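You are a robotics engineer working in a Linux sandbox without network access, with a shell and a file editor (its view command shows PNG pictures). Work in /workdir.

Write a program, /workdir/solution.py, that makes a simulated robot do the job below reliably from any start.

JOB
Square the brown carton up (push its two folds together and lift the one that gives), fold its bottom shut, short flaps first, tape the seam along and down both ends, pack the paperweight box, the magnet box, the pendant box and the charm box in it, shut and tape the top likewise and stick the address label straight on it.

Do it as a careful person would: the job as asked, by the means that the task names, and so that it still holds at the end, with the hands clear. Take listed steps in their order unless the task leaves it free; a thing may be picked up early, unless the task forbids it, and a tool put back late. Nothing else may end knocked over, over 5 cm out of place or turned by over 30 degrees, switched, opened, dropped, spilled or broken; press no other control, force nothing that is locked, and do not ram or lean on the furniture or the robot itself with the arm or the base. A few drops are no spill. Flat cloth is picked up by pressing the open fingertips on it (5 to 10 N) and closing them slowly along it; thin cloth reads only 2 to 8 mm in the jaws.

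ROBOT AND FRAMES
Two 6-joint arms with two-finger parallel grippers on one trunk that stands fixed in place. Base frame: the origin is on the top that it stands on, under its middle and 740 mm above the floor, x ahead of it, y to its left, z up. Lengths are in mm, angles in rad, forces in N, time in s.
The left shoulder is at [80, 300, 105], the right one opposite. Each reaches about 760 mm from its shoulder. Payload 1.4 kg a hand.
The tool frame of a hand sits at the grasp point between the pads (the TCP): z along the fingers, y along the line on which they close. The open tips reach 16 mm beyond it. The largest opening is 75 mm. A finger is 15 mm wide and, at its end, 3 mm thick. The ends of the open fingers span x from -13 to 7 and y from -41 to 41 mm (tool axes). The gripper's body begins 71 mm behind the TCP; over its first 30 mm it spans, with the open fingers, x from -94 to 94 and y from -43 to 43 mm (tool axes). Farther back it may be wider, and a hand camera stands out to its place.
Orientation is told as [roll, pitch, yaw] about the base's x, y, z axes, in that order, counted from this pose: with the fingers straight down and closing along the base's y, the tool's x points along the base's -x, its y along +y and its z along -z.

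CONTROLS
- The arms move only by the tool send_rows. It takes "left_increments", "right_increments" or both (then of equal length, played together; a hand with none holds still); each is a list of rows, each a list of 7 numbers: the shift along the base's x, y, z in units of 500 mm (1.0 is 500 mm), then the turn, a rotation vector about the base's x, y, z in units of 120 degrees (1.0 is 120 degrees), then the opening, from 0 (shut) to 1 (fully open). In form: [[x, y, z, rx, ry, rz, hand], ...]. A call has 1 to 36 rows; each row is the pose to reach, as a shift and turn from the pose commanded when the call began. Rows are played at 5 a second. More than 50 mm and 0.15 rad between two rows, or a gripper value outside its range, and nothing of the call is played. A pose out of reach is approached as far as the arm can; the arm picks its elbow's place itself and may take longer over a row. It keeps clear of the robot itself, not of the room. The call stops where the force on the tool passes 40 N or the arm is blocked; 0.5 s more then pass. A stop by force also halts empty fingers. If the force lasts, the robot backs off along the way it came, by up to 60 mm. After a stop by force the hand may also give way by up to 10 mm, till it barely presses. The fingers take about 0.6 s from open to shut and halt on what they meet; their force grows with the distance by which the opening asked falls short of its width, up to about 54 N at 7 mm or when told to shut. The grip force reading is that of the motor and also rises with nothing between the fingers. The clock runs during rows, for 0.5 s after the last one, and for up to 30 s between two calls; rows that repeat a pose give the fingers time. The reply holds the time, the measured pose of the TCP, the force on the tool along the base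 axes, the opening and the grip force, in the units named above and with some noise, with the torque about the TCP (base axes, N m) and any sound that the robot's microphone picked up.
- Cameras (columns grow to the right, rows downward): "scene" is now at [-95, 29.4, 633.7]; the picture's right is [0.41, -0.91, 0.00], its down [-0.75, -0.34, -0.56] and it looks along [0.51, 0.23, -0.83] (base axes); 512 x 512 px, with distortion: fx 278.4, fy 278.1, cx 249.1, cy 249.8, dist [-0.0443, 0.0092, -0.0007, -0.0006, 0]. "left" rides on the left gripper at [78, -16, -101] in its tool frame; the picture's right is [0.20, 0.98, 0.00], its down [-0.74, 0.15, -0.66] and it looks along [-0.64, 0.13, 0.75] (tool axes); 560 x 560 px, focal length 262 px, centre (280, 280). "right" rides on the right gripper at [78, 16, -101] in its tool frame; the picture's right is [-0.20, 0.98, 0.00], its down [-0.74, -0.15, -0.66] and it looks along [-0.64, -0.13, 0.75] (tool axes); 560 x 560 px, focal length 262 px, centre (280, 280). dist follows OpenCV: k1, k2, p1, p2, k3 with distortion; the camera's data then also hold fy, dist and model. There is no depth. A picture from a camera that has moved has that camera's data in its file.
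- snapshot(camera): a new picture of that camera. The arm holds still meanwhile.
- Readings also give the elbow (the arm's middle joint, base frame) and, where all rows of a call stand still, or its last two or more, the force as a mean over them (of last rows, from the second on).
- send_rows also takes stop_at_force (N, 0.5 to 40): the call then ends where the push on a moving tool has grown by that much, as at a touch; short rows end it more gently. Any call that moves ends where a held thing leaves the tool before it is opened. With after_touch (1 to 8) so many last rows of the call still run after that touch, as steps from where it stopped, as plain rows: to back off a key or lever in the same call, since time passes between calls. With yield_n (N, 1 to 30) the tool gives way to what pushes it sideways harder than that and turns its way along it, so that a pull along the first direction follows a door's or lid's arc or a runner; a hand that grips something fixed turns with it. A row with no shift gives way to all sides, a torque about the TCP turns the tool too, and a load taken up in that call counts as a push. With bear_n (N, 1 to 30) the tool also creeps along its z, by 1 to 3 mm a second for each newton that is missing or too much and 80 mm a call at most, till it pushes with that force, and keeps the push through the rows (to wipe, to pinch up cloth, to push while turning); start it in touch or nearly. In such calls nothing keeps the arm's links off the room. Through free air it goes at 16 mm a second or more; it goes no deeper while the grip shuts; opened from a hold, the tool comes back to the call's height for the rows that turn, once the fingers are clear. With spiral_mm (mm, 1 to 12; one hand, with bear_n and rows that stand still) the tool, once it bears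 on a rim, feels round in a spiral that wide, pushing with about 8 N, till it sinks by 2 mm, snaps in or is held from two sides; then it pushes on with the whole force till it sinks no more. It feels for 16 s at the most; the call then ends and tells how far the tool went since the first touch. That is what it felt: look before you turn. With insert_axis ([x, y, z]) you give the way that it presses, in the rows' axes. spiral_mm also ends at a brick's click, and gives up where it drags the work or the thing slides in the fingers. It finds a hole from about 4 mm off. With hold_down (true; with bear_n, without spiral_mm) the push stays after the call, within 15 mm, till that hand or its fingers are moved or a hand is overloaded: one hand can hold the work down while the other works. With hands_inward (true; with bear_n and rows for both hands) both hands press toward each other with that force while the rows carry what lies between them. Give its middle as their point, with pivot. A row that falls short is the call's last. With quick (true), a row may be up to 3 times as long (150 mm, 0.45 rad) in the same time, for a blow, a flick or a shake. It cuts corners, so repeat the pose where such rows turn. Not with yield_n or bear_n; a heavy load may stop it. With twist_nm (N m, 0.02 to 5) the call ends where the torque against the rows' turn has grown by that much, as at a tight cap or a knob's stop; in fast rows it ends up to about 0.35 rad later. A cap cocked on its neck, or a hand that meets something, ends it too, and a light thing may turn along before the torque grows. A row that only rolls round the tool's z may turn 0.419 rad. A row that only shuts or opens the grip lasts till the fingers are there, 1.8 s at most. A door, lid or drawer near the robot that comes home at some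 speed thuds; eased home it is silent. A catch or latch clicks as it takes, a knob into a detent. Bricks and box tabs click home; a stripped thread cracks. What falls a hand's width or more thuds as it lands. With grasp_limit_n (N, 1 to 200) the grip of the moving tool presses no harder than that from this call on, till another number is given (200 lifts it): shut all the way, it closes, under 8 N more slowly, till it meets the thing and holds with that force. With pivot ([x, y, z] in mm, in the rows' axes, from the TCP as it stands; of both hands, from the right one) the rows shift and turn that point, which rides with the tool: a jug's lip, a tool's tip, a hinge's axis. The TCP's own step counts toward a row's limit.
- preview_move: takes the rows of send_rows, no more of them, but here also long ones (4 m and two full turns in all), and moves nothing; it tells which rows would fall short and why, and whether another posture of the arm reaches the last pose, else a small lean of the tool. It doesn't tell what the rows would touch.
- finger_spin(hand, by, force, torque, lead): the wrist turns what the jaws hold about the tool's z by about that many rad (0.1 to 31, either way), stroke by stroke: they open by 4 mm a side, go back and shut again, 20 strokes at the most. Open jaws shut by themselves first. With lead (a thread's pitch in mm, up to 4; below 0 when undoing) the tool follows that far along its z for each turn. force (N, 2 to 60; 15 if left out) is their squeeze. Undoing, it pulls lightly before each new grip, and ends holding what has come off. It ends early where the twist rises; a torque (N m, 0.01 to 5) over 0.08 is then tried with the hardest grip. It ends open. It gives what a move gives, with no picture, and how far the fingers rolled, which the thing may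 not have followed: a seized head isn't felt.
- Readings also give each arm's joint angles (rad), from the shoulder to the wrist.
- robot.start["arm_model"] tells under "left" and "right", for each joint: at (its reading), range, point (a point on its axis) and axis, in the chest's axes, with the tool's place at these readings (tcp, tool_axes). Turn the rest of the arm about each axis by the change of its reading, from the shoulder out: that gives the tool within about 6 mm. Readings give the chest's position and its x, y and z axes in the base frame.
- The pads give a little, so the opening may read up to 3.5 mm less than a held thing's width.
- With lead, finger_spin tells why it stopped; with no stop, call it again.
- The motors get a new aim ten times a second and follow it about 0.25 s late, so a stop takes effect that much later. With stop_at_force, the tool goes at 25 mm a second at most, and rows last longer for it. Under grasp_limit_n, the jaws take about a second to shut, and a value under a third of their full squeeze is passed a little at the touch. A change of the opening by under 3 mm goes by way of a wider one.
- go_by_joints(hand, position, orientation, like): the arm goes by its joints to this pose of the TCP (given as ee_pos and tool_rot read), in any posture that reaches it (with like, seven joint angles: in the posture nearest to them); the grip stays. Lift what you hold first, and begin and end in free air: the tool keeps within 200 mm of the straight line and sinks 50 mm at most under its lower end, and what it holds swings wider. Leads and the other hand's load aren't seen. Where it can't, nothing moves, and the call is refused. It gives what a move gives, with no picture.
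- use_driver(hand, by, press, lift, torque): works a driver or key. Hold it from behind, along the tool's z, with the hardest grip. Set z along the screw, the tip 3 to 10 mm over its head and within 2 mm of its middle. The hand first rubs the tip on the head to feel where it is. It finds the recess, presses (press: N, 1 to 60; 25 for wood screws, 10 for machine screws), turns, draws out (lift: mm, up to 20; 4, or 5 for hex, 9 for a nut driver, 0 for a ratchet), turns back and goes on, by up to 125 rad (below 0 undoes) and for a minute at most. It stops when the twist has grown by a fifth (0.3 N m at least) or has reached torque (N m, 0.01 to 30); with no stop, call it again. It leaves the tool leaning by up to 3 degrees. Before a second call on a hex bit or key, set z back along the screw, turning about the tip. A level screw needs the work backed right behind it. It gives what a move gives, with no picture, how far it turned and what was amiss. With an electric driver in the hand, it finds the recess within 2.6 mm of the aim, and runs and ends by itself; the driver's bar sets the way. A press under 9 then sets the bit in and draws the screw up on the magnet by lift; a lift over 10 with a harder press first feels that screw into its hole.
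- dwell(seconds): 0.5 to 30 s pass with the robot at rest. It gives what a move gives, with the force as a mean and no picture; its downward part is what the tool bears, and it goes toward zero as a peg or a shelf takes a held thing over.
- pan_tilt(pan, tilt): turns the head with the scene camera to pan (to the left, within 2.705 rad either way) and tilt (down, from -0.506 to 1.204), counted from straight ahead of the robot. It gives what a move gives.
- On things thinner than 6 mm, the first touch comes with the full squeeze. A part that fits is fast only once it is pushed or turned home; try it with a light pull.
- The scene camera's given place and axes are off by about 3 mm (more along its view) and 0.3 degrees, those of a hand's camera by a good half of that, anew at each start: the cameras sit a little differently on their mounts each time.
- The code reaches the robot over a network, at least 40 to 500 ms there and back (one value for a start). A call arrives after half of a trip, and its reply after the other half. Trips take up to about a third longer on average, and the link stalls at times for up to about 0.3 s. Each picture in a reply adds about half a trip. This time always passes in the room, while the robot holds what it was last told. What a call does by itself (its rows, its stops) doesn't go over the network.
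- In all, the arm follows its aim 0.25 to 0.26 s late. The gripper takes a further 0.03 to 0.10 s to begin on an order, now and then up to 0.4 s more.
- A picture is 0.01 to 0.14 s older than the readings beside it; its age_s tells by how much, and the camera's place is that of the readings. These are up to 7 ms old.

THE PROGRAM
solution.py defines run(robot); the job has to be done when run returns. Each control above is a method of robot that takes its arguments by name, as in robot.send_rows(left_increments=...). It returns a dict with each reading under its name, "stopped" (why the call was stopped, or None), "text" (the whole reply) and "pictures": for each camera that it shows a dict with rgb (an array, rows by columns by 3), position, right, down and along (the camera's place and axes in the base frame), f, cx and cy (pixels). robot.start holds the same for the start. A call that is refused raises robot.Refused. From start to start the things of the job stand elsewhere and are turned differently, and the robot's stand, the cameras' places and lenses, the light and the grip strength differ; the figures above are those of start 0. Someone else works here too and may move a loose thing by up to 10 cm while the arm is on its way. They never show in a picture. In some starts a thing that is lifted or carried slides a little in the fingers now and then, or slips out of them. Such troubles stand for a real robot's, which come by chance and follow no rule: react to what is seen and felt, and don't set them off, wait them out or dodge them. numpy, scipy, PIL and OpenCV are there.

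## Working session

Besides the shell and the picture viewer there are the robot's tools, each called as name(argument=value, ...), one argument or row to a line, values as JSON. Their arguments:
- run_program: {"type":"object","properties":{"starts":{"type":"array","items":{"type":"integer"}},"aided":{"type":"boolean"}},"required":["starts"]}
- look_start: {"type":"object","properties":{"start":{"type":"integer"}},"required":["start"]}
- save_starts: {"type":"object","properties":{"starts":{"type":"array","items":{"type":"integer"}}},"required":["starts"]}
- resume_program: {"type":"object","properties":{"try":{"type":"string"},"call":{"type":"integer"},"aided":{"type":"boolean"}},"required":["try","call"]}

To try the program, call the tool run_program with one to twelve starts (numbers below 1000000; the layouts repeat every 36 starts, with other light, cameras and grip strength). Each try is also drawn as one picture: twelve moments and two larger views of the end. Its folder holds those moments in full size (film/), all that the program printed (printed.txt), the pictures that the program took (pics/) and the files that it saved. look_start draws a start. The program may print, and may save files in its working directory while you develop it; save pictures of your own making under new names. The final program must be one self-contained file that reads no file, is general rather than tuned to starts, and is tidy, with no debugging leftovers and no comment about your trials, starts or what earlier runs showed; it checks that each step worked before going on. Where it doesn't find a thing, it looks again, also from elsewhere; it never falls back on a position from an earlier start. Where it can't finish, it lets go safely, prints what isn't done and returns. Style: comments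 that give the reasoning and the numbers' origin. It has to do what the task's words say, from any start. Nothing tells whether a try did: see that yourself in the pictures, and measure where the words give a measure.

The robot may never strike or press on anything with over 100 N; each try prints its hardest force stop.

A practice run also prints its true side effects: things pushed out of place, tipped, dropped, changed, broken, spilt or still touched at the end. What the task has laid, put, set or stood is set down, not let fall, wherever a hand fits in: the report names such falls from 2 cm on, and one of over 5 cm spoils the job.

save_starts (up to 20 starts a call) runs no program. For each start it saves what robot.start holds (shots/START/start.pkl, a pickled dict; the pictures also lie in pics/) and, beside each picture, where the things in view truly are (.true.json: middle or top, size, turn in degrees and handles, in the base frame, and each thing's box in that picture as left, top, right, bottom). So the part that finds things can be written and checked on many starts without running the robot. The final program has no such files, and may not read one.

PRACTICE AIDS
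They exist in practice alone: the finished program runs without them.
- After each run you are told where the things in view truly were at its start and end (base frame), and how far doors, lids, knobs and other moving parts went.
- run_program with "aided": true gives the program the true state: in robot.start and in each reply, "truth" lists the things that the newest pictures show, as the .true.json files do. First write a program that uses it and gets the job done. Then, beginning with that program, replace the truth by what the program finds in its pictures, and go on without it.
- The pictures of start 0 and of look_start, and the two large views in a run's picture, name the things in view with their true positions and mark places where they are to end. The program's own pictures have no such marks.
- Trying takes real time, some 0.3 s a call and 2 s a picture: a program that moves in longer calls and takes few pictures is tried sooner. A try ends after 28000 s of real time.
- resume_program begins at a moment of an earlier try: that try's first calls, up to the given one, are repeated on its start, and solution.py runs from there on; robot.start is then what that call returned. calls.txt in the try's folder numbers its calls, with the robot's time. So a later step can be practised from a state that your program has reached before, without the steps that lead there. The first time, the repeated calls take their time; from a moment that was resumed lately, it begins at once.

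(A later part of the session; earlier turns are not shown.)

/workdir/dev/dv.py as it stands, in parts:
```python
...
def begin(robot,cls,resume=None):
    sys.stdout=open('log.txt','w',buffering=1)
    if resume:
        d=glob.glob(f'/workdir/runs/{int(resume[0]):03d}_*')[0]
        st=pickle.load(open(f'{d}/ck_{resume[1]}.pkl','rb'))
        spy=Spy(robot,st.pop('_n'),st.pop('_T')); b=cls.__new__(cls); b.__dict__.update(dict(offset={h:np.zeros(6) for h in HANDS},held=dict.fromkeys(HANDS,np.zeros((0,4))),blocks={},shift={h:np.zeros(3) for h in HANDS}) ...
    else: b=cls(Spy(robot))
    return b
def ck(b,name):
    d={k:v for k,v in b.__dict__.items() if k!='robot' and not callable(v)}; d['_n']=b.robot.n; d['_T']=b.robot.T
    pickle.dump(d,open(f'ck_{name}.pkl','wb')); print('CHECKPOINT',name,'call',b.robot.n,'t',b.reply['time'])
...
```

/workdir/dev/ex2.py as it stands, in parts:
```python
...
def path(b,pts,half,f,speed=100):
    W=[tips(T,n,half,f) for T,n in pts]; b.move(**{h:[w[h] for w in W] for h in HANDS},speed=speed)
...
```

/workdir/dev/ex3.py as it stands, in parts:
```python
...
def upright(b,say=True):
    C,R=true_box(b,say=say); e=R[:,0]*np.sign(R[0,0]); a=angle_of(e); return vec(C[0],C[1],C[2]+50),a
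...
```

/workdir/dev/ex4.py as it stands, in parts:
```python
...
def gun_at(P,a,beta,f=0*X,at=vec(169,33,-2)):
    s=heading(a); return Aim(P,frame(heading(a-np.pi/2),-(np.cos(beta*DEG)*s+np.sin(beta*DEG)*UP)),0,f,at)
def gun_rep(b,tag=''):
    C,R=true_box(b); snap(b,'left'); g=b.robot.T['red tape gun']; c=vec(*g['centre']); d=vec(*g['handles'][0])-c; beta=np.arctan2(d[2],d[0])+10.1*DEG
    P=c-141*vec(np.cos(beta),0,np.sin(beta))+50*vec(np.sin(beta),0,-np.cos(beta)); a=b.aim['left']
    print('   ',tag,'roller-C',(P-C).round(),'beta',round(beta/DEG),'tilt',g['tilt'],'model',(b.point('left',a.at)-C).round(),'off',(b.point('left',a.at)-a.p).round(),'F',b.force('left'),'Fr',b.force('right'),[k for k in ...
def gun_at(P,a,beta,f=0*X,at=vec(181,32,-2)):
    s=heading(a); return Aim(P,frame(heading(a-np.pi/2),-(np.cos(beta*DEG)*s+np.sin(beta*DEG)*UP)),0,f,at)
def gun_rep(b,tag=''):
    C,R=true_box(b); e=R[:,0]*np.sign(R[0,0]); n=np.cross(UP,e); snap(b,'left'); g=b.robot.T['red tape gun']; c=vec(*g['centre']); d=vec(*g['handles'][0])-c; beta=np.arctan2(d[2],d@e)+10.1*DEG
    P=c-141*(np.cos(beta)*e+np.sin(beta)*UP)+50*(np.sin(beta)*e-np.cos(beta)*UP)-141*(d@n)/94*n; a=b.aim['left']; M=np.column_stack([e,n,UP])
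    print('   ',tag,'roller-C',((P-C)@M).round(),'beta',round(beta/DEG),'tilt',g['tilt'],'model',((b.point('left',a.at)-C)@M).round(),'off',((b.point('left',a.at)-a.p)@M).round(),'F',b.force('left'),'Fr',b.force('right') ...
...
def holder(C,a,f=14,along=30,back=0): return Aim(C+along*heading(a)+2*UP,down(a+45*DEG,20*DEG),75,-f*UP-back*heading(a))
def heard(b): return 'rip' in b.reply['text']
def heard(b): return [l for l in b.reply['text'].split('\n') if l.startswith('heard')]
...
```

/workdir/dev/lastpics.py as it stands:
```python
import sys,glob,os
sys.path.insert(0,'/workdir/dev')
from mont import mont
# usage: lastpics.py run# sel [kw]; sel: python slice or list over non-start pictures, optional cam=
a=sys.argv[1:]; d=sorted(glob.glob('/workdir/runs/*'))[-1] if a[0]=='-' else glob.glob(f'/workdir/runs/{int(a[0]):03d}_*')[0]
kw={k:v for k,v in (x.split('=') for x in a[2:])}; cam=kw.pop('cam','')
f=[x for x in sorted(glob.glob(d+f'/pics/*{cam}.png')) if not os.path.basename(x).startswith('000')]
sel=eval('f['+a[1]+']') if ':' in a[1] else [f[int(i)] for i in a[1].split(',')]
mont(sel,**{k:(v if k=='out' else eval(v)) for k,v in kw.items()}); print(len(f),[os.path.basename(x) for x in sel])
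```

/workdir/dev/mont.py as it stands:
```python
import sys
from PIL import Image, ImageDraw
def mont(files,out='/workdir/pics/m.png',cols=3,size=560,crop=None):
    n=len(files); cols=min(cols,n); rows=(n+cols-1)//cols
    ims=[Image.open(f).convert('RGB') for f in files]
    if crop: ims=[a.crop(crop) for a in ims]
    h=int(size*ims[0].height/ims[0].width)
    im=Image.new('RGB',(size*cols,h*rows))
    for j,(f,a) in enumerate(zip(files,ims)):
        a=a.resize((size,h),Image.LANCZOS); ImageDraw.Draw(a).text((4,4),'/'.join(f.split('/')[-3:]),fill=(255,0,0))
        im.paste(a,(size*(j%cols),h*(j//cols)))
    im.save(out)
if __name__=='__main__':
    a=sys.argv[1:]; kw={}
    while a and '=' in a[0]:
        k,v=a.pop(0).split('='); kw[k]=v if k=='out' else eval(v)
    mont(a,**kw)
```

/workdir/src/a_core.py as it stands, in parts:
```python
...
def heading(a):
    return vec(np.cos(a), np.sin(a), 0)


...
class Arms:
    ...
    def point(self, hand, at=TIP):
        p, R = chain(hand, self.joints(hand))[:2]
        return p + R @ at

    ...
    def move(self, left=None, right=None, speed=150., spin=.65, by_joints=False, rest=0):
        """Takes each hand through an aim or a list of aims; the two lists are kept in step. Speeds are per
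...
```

View /workdir/pics/m.png

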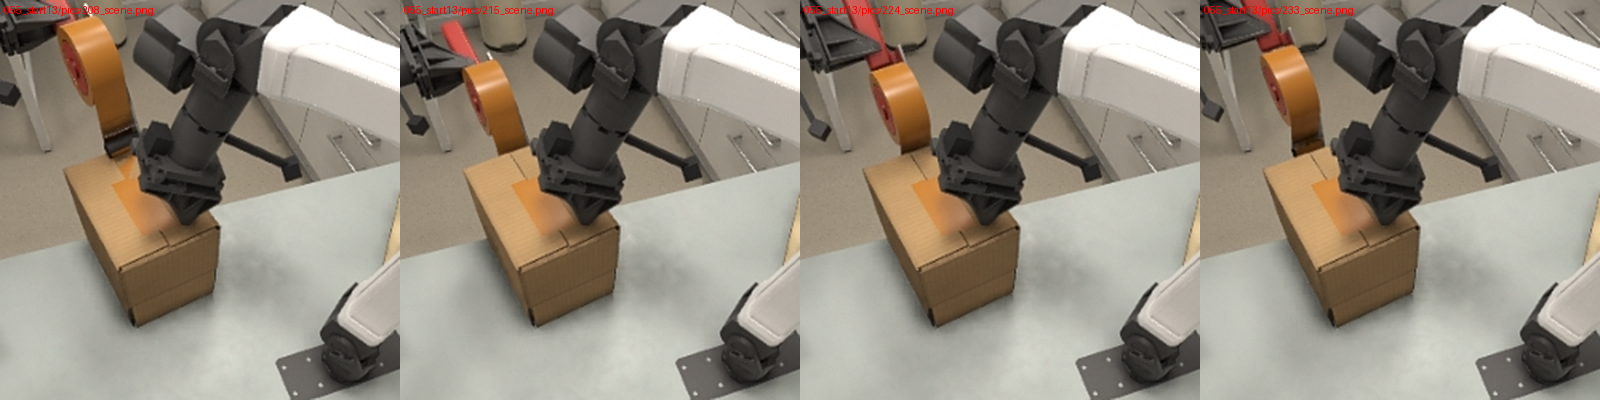

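```bash
cd /workdir; python3 dev/lastpics.py - 1,2,3,4,5,6 cam=scene size=520 cols=3 'crop=(160,140,330,310)'; tail -45 runs/055_start13/calls.txt | head -28 | cut -c1-60 | paste - - - -
```

```text
13 ['196_scene.png', '199_scene.png', '203_scene.png', '208_scene.png', '212_scene.png', '215_scene.png']
149 206.8 s snapshot	150 207.2 s snapshot	151 208.2 s send_rows	152 210.7 s send_rows
153 213.0 s send_rows	154 214.0 s send_rows	155 214.2 s snapshot	156 214.5 s snapshot
157 217.3 s send_rows	158 217.6 s snapshot	159 217.9 s snapshot	160 220.3 s send_rows
161 225.3 s send_rows	162 225.5 s snapshot	163 225.8 s snapshot	164 228.4 s send_rows
165 230.4 s send_rows	166 233.5 s send_rows	167 233.7 s snapshot	168 234.0 s snapshot
169 235.1 s send_rows	170 236.0 s send_rows	171 236.2 s snapshot	172 236.5 s snapshot
173 239.7 s send_rows	174 240.0 s snapshot	175 240.3 s snapshot	176 242.5 s send_rows
```

View /workdir/pics/m.png

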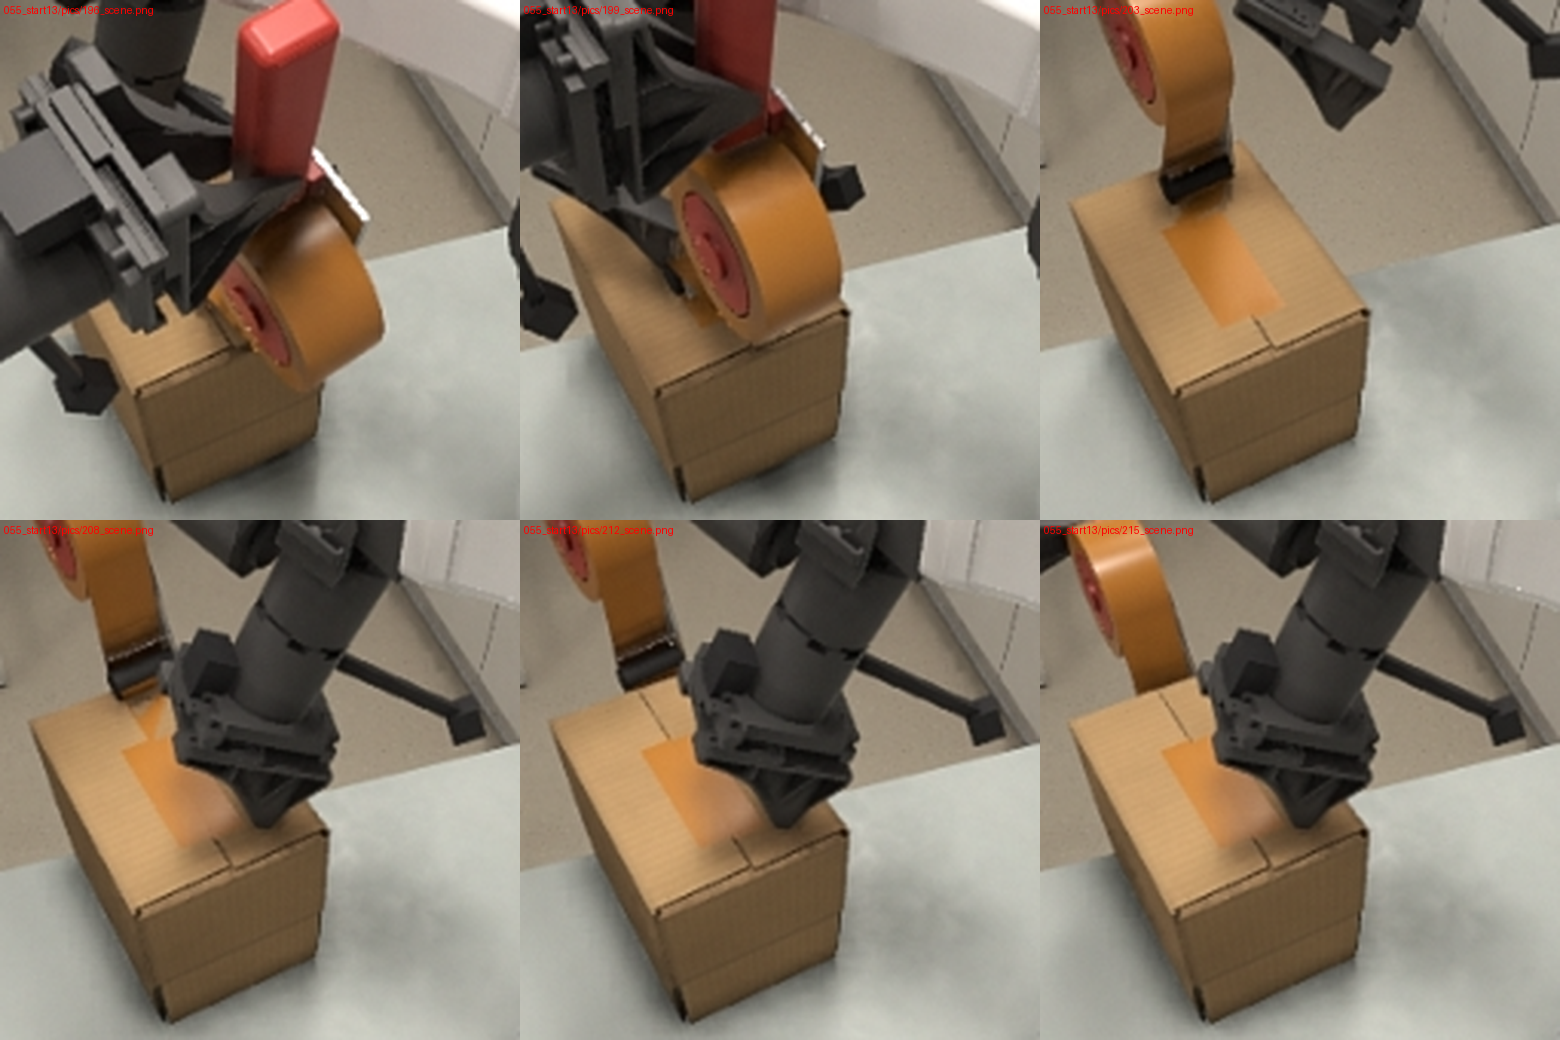

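```bash
cd /workdir; grep BOX runs/055_start13/log.txt | head -6 | cut -c1-140; cat > solution.py <<'E'
import sys; sys.path.insert(0,'/workdir/dev')
from ex4 import *
@guard
def run(robot):
    b=begin(robot,Arms,(53,'wall'))
    C,a=upright(b); e,n=heading(a),heading(a+np.pi/2); C=C+2.5*UP; M=np.column_stack([e,n,UP])
    G=lambda x,z,beta,f=0*X:gun_at(C+x*e+z*UP,a,beta,f)
    def now(): return ((b.point('left',b.aim['left'].at)-C)@M).round()
    # wall: same as the failed run, but in small steps
    b.move(left=G(-116,-50,100,6*e),right=holder(C,a,back=2.5),speed=50,rest=3); print(now()); gun_rep(b)
    for z in (-42,-34,-26,-18): b.move(left=G(-117,z,100,6*e),speed=40); print(z,now(),heard(b))
    b.move(left=G(-117,-12,100),right=holder(C,a)); print(now()); b.move(left=[G(-119,24,100),G(-100,24,100),G(-98,18,100,7*UP*-1)],speed=50); print(now(),heard(b)); gun_rep(b)
    b.move(left=G(-75,18,95,-7*UP),speed=40); print(now(),heard(b))
    H=holder(C,a); b.move(right=[H.but(30*UP,push=0*X),H.but(70*UP-130*n,push=0*X)])
    b.move(left=G(-55,18,70,-7*UP),speed=60); print(now(),heard(b)); gun_rep(b); ck(b,'ontop')
    b.move(left=[G(-55,22,70),G(-25,22,60)],speed=60); print('gap',now(),heard(b)); gun_rep(b)
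    b.move(left=[G(-25,18,60,-7*UP),G(-5,18,55,-7*UP)],speed=60); print(now(),heard(b)); gun_rep(b)
    for x,f in((15,5),(35,4),(55,3),(75,2)):
        b.move(left=[b.aim['left'].but(push=-f*UP),G(x,16,55,-f*UP)],speed=40); print(f,now(),heard(b)); gun_rep(b)
E
python3 dev/mock.py "upright=(316,-64,121,11),rep=(300,-100,122,0)"
```

```text
   BOX [317. -64. 121.] ex [98. 20. -0.] ez [  -0.   -0. -100.] th 88 bb=90 fb=90
   BOX [318. -64. 121.] ex [98. 21. -0.] ez [  -0.   -0. -100.] th 88 bb=90 fb=90 rb=90
   BOX [318. -64. 121.] ex [98. 21. -0.] ez [  -0.   -0. -100.] th 88 bb=90 fb=90 rb=90
   BOX [318. -64. 121.] ex [98. 21. -0.] ez [  -0.   -0. -100.] th 88 bb=90 fb=90 rb=90
   BOX [318. -64. 121.] ex [98. 21. -0.] ez [  -0.   -0. -100.] th 88 bb=90 fb=90 rb=90
   BOX [318. -64. 121.] ex [98. 21. -0.] ez [  -0.    0. -100.] th 88 bb=90 fb=90 rb=90
MOCK ok  
2 [81. -5. 31.] []
     roller-C [-126.   -6.   -3.] beta 102 tilt 88 model [81. -5. 83.] off [ 6. -5. 15.] F [ 0.7 -3.  -2. ] Fr [ 1.9  0.8 14.6] 
```

resume_program(
  try="053_start13",
  call=149,
  aided=true,
)

```text
start 13: the program ran to its end; ended at 243 s after 35 calls; force stops 0; side effects: order gun is still touched; picture: runs/056_start13/film.png
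truly, at the start (base frame, mm): brown carton middle [247.0, -187.0, 2.0], turned 98.0 degrees; paperweight box middle [182.0, -502.0, 28.0], turned -129.0 degrees; brown carton inside top [292.0, -181.0, 74.0], turned 98.0 degrees; magnet box middle [115.0, -576.0, 28.0], turned -137.0 degrees; pendant box middle [257.0, -568.0, 28.0], turned -134.0 degrees; charm box middle [190.0, -643.0, 28.0], turned -126.0 degrees; address label middle [277.0, 312.0, 75.0], turned 121.0 degrees; brown carton left bottom flap middle [333.0, -205.0, 8.0], turned to 0.0 degrees (shut 90.0, open 0.0); label feeder middle [254.0, 299.0, 38.0], turned 121.0 degrees; brown carton front bottom flap middle [333.0, -175.0, 2.0], turned to 0.0 degrees (shut 90.0, open 0.0); brown carton left wall middle [252.0, -217.0, 8.0], turned to 2.0 degrees (shut 90.0, open 0.0); brown carton left top flap middle [170.0, -229.0, 8.0], turned to 0.0 degrees (shut 90.0, open 0.0); brown carton front top flap middle [162.0, -199.0, 2.0], turned to 0.0 degrees (shut 90.0, open 0.0); red tape gun middle [208.0, 115.0, 29.0], turned -175.0 degrees; brown carton back bottom flap middle [313.0, -37.0, 11.0], turned to 0.0 degrees (shut 90.0, open 0.0); brown carton back wall middle [228.0, -49.0, 11.0], turned to 178.0 degrees (shut 90.0, open 0.0)
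truly, at the end (base frame, mm): brown carton middle [305.0, 6.0, 122.0], turned -168.0 degrees; paperweight box middle [182.0, -502.0, 28.0], turned -129.0 degrees; brown carton inside top [320.0, -64.0, 166.0], turned -168.0 degrees; magnet box middle [115.0, -576.0, 28.0], turned -137.0 degrees; charm box middle [190.0, -643.0, 28.0], turned -126.0 degrees; address label middle [277.0, 312.0, 75.0], turned 121.0 degrees; red tape gun middle [420.0, -56.0, 331.0], turned -166.0 degrees; brown carton back bottom flap middle [323.0, -100.0, 172.0], turned to 90.2 degrees (shut 90.0, open 0.0); brown carton back wall middle [331.0, -135.0, 122.0], turned to 91.7 degrees (shut 90.0, open 0.0); brown carton right bottom flap middle [253.0, -79.0, 168.0], turned to 90.0 degrees (shut 90.0, open 0.0); brown carton front bottom flap middle [312.0, -29.0, 172.0], turned to 90.3 degrees (shut 90.0, open 0.0); brown carton right wall middle [218.0, -86.0, 122.0], turned to 88.3 degrees (shut 90.0, open 0.0); brown carton back top flap middle [330.0, -135.0, 35.0], turned to 1.0 degrees (shut 90.0, open 0.0); brown carton right top flap middle [218.0, -85.0, 39.0], turned to 0.1 degrees (shut 90.0, open 0.0); brown carton front top flap middle [305.0, 6.0, 35.0], turned to 0.9 degrees (shut 90.0, open 0.0)
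truly, parts that move: brown carton left bottom flap turns from 90 (shut) to 0 (open) degrees: 0 at the start, 0 to 0 on the way, 0 at the end; brown carton front bottom flap turns from 90 (shut) to 0 (open) degrees: 0 at the start, 0 to 90.3 on the way, 90.3 at the end; brown carton left wall turns from 90 (shut) to 0 (open) degrees: 2 at the start, 2 to 2 on the way, 2 at the end; brown carton left top flap turns from 90 (shut) to 0 (open) degrees: 0 at the start, 0 to 0 on the way, 0 at the end; brown carton front top flap turns from 90 (shut) to 0 (open) degrees: 0 at the start, 0 to 1 on the way, 0.9 at the end; brown carton back bottom flap turns from 90 (shut) to 0 (open) degrees: 0 at the start, 0 to 90.3 on the way, 90.2 at the end; brown carton back wall turns from 90 (shut) to 0 (open) degrees: 178 at the start, 91.6 to 178 on the way, 91.7 at the end; brown carton right wall turns from 90 (shut) to 0 (open) degrees: 88.1 at the start, 88.1 to 88.4 on the way, 88.3 at the end
```

```bash
cd /workdir; dev/log 130 | grep -v 'BOX\|>>'; python3 dev/lastpics.py - 3,4,5,-1 cam=scene size=400 cols=4 'crop=(160,140,330,310)'
```

```text
/workdir/runs/056_start13 23:26
[-116.   -3.  -46.]
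     roller-C [-117.  -11.   -6.] beta 101 tilt 91 model [-117.   -2.    6.] off [ 0. -3.  4.] F [-6.7 -2.5 -1.9] Fr [ 2.2  0.2 11
-42 [-116.   -2.  -46.] []
-34 [-116.   -1.  -40.] ['heard: rip']
-26 [-115.    0.  -33.] []
-18 [-115.   -0.  -24.] ['heard: rip']
[-120.   -1.  -15.]
[-99.   0.  22.] ['heard: rip']
     roller-C [-100.  -12.   64.] beta 100 tilt 91 model [-99.   1.  74.] off [-1.  0.  4.] F [-0.7 -1.3  5.6] Fr [-1.5 -1.5  9.1]
[-79.  -1.  21.] ['heard: rip']
[-59.   1.  19.] ['heard: rip']
     roller-C [-65. -12.  65.] beta 71 tilt 92 model [-59.   1.  72.] off [-4.  1.  1.] F [-1.2 -0.8  2.3] Fr [1.9 0.  2.4] 
CHECKPOINT ontop call 166 t 226.3
gap [-25.   2.  21.] []
     roller-C [-33. -11.  65.] beta 61 tilt 91 model [-25.   2.  73.] off [ 0.  2. -1.] F [-3.4  2.5 -6.1] Fr [1.5 1.1 1.6] 
[-8.  2. 17.] ['heard: rip']
     roller-C [-17. -10.  65.] beta 56 tilt 91 model [-9.  2. 69.] off [-3.  2. -1.] F [-4.9  1.3  0. ] Fr [1.8 1.1 2.4] 
5 [11.  1. 17.] ['heard: rip']
     roller-C [  2. -13.  65.] beta 56 tilt 91 model [10.  1. 69.] off [-4.  1.  1.] F [-5.2  1.4 -3.7] Fr [1.2 1.1 2. ] 
4 [32.  0. 17.] ['heard: rip']
     roller-C [ 22. -15.  65.] beta 56 tilt 91 model [31.  0. 69.] off [-3.  0.  1.] F [-5.2  2.7 -3.7] Fr [2.4 0.4 2.6] 
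3 [53. -1. 17.] []
     roller-C [ 44. -16.  65.] beta 56 tilt 91 model [52. -1. 69.] off [-2. -1.  1.] F [-3.7  1.3 -4.3] Fr [2.3 1.  2.4] 
2 [73. -1. 17.] []
     roller-C [ 64. -16.  64.] beta 56 tilt 91 model [73. -1. 69.] off [-2. -1.  1.] F [-5.6  2.1 -5.8] Fr [2.  0.5 1.5] 
10 ['206_scene.png', '209_scene.png', '212_scene.png', '224_scene.png']
```

View /workdir/pics/m.png

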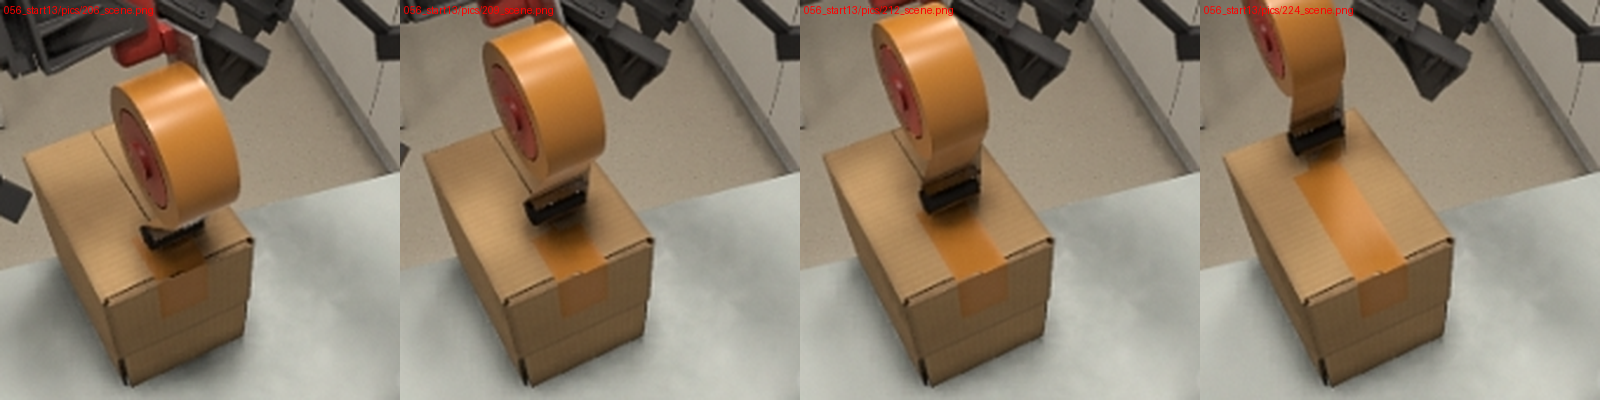

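```bash
cd /workdir && ls -la . src dev
```

```text
.:
total 48
drwxr-xr-x  8 agent agent 4096 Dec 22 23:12 .
drwxr-xr-x 22 root  root  4096 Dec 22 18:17 ..
drwxr-xr-x  3 agent agent 4096 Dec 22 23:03 dev
drwxr-xr-x  2 agent agent 4096 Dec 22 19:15 pics
drwxr-xr-x 60 agent agent 4096 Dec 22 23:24 runs
drwxr-xr-x 42 agent agent 4096 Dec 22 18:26 shots
-rw-r--r--  1 agent agent 1384 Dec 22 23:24 solution.py
drwxr-xr-x  2 agent agent 4096 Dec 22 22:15 src
drwxr-xr-x  3 agent agent 4096 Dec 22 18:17 start0
-rw-r--r--  1 agent agent  795 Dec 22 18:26 tab.py

dev:
total 136
drwxr-xr-x 3 agent agent 4096 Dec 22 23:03 .
drwxr-xr-x 8 agent agent 4096 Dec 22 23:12 ..
drwxr-xr-x 2 agent agent 4096 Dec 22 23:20 __pycache__
-rw-r--r-- 1 agent agent 2871 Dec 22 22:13 calfit.py
-rw-r--r-- 1 agent agent 2690 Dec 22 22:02 calfit2.py
-rw-r--r-- 1 agent agent 1463 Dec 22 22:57 calgun.py
-rw-r--r-- 1 agent agent 2181 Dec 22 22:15 calrun.py
-rw-r--r-- 1 agent agent 1613 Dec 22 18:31 cam.py
-rw-r--r-- 1 agent agent 3005 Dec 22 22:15 cloud.py
-rw-r--r-- 1 agent agent 3431 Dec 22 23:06 dv.py
-rw-r--r-- 1 agent agent 3959 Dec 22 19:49 ex1.py
-rw-r--r-- 1 agent agent 5570 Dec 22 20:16 ex2.py
-rw-r--r-- 1 agent agent 5177 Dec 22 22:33 ex3.py
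-rw-r--r-- 1 agent agent 6892 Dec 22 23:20 ex4.py
-rw-r--r-- 1 agent agent  998 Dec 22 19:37 f1.py
-rw-r--r-- 1 agent agent 1287 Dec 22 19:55 f2.py
-rw-r--r-- 1 agent agent 1000 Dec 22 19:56 f3.py
-rw-r--r-- 1 agent agent  776 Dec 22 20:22 f4.py
-rw-r--r-- 1 agent agent 1505 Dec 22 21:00 f5.py
-rw-r--r-- 1 agent agent 1335 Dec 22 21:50 f6.py
-rw-r--r-- 1 agent agent 1252 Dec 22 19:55 geo.py
-rw-r--r-- 1 agent agent 1751 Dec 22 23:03 gunfit.py
-rw-r--r-- 1 agent agent 2856 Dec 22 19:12 kin.py
-rw-r--r-- 1 agent agent  673 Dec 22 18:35 lastpics.py
-rw-r--r-- 1 agent agent 1548 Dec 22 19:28 layouts.py
-rwxr-xr-x 1 agent agent  109 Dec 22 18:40 log
-rw-r--r-- 1 agent agent 6129 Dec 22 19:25 mo.py
-rw-r--r-- 1 agent agent 1841 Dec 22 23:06 mock.py
-rw-r--r-- 1 agent agent  747 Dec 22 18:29 mont.py
-rw-r--r-- 1 agent agent 1439 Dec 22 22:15 ov.py

src:
total 28
drwxr-xr-x 2 agent agent  4096 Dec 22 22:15 .
drwxr-xr-x 8 agent agent  4096 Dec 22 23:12 ..
-rw-r--r-- 1 agent agent 17049 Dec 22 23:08 a_core.py
```

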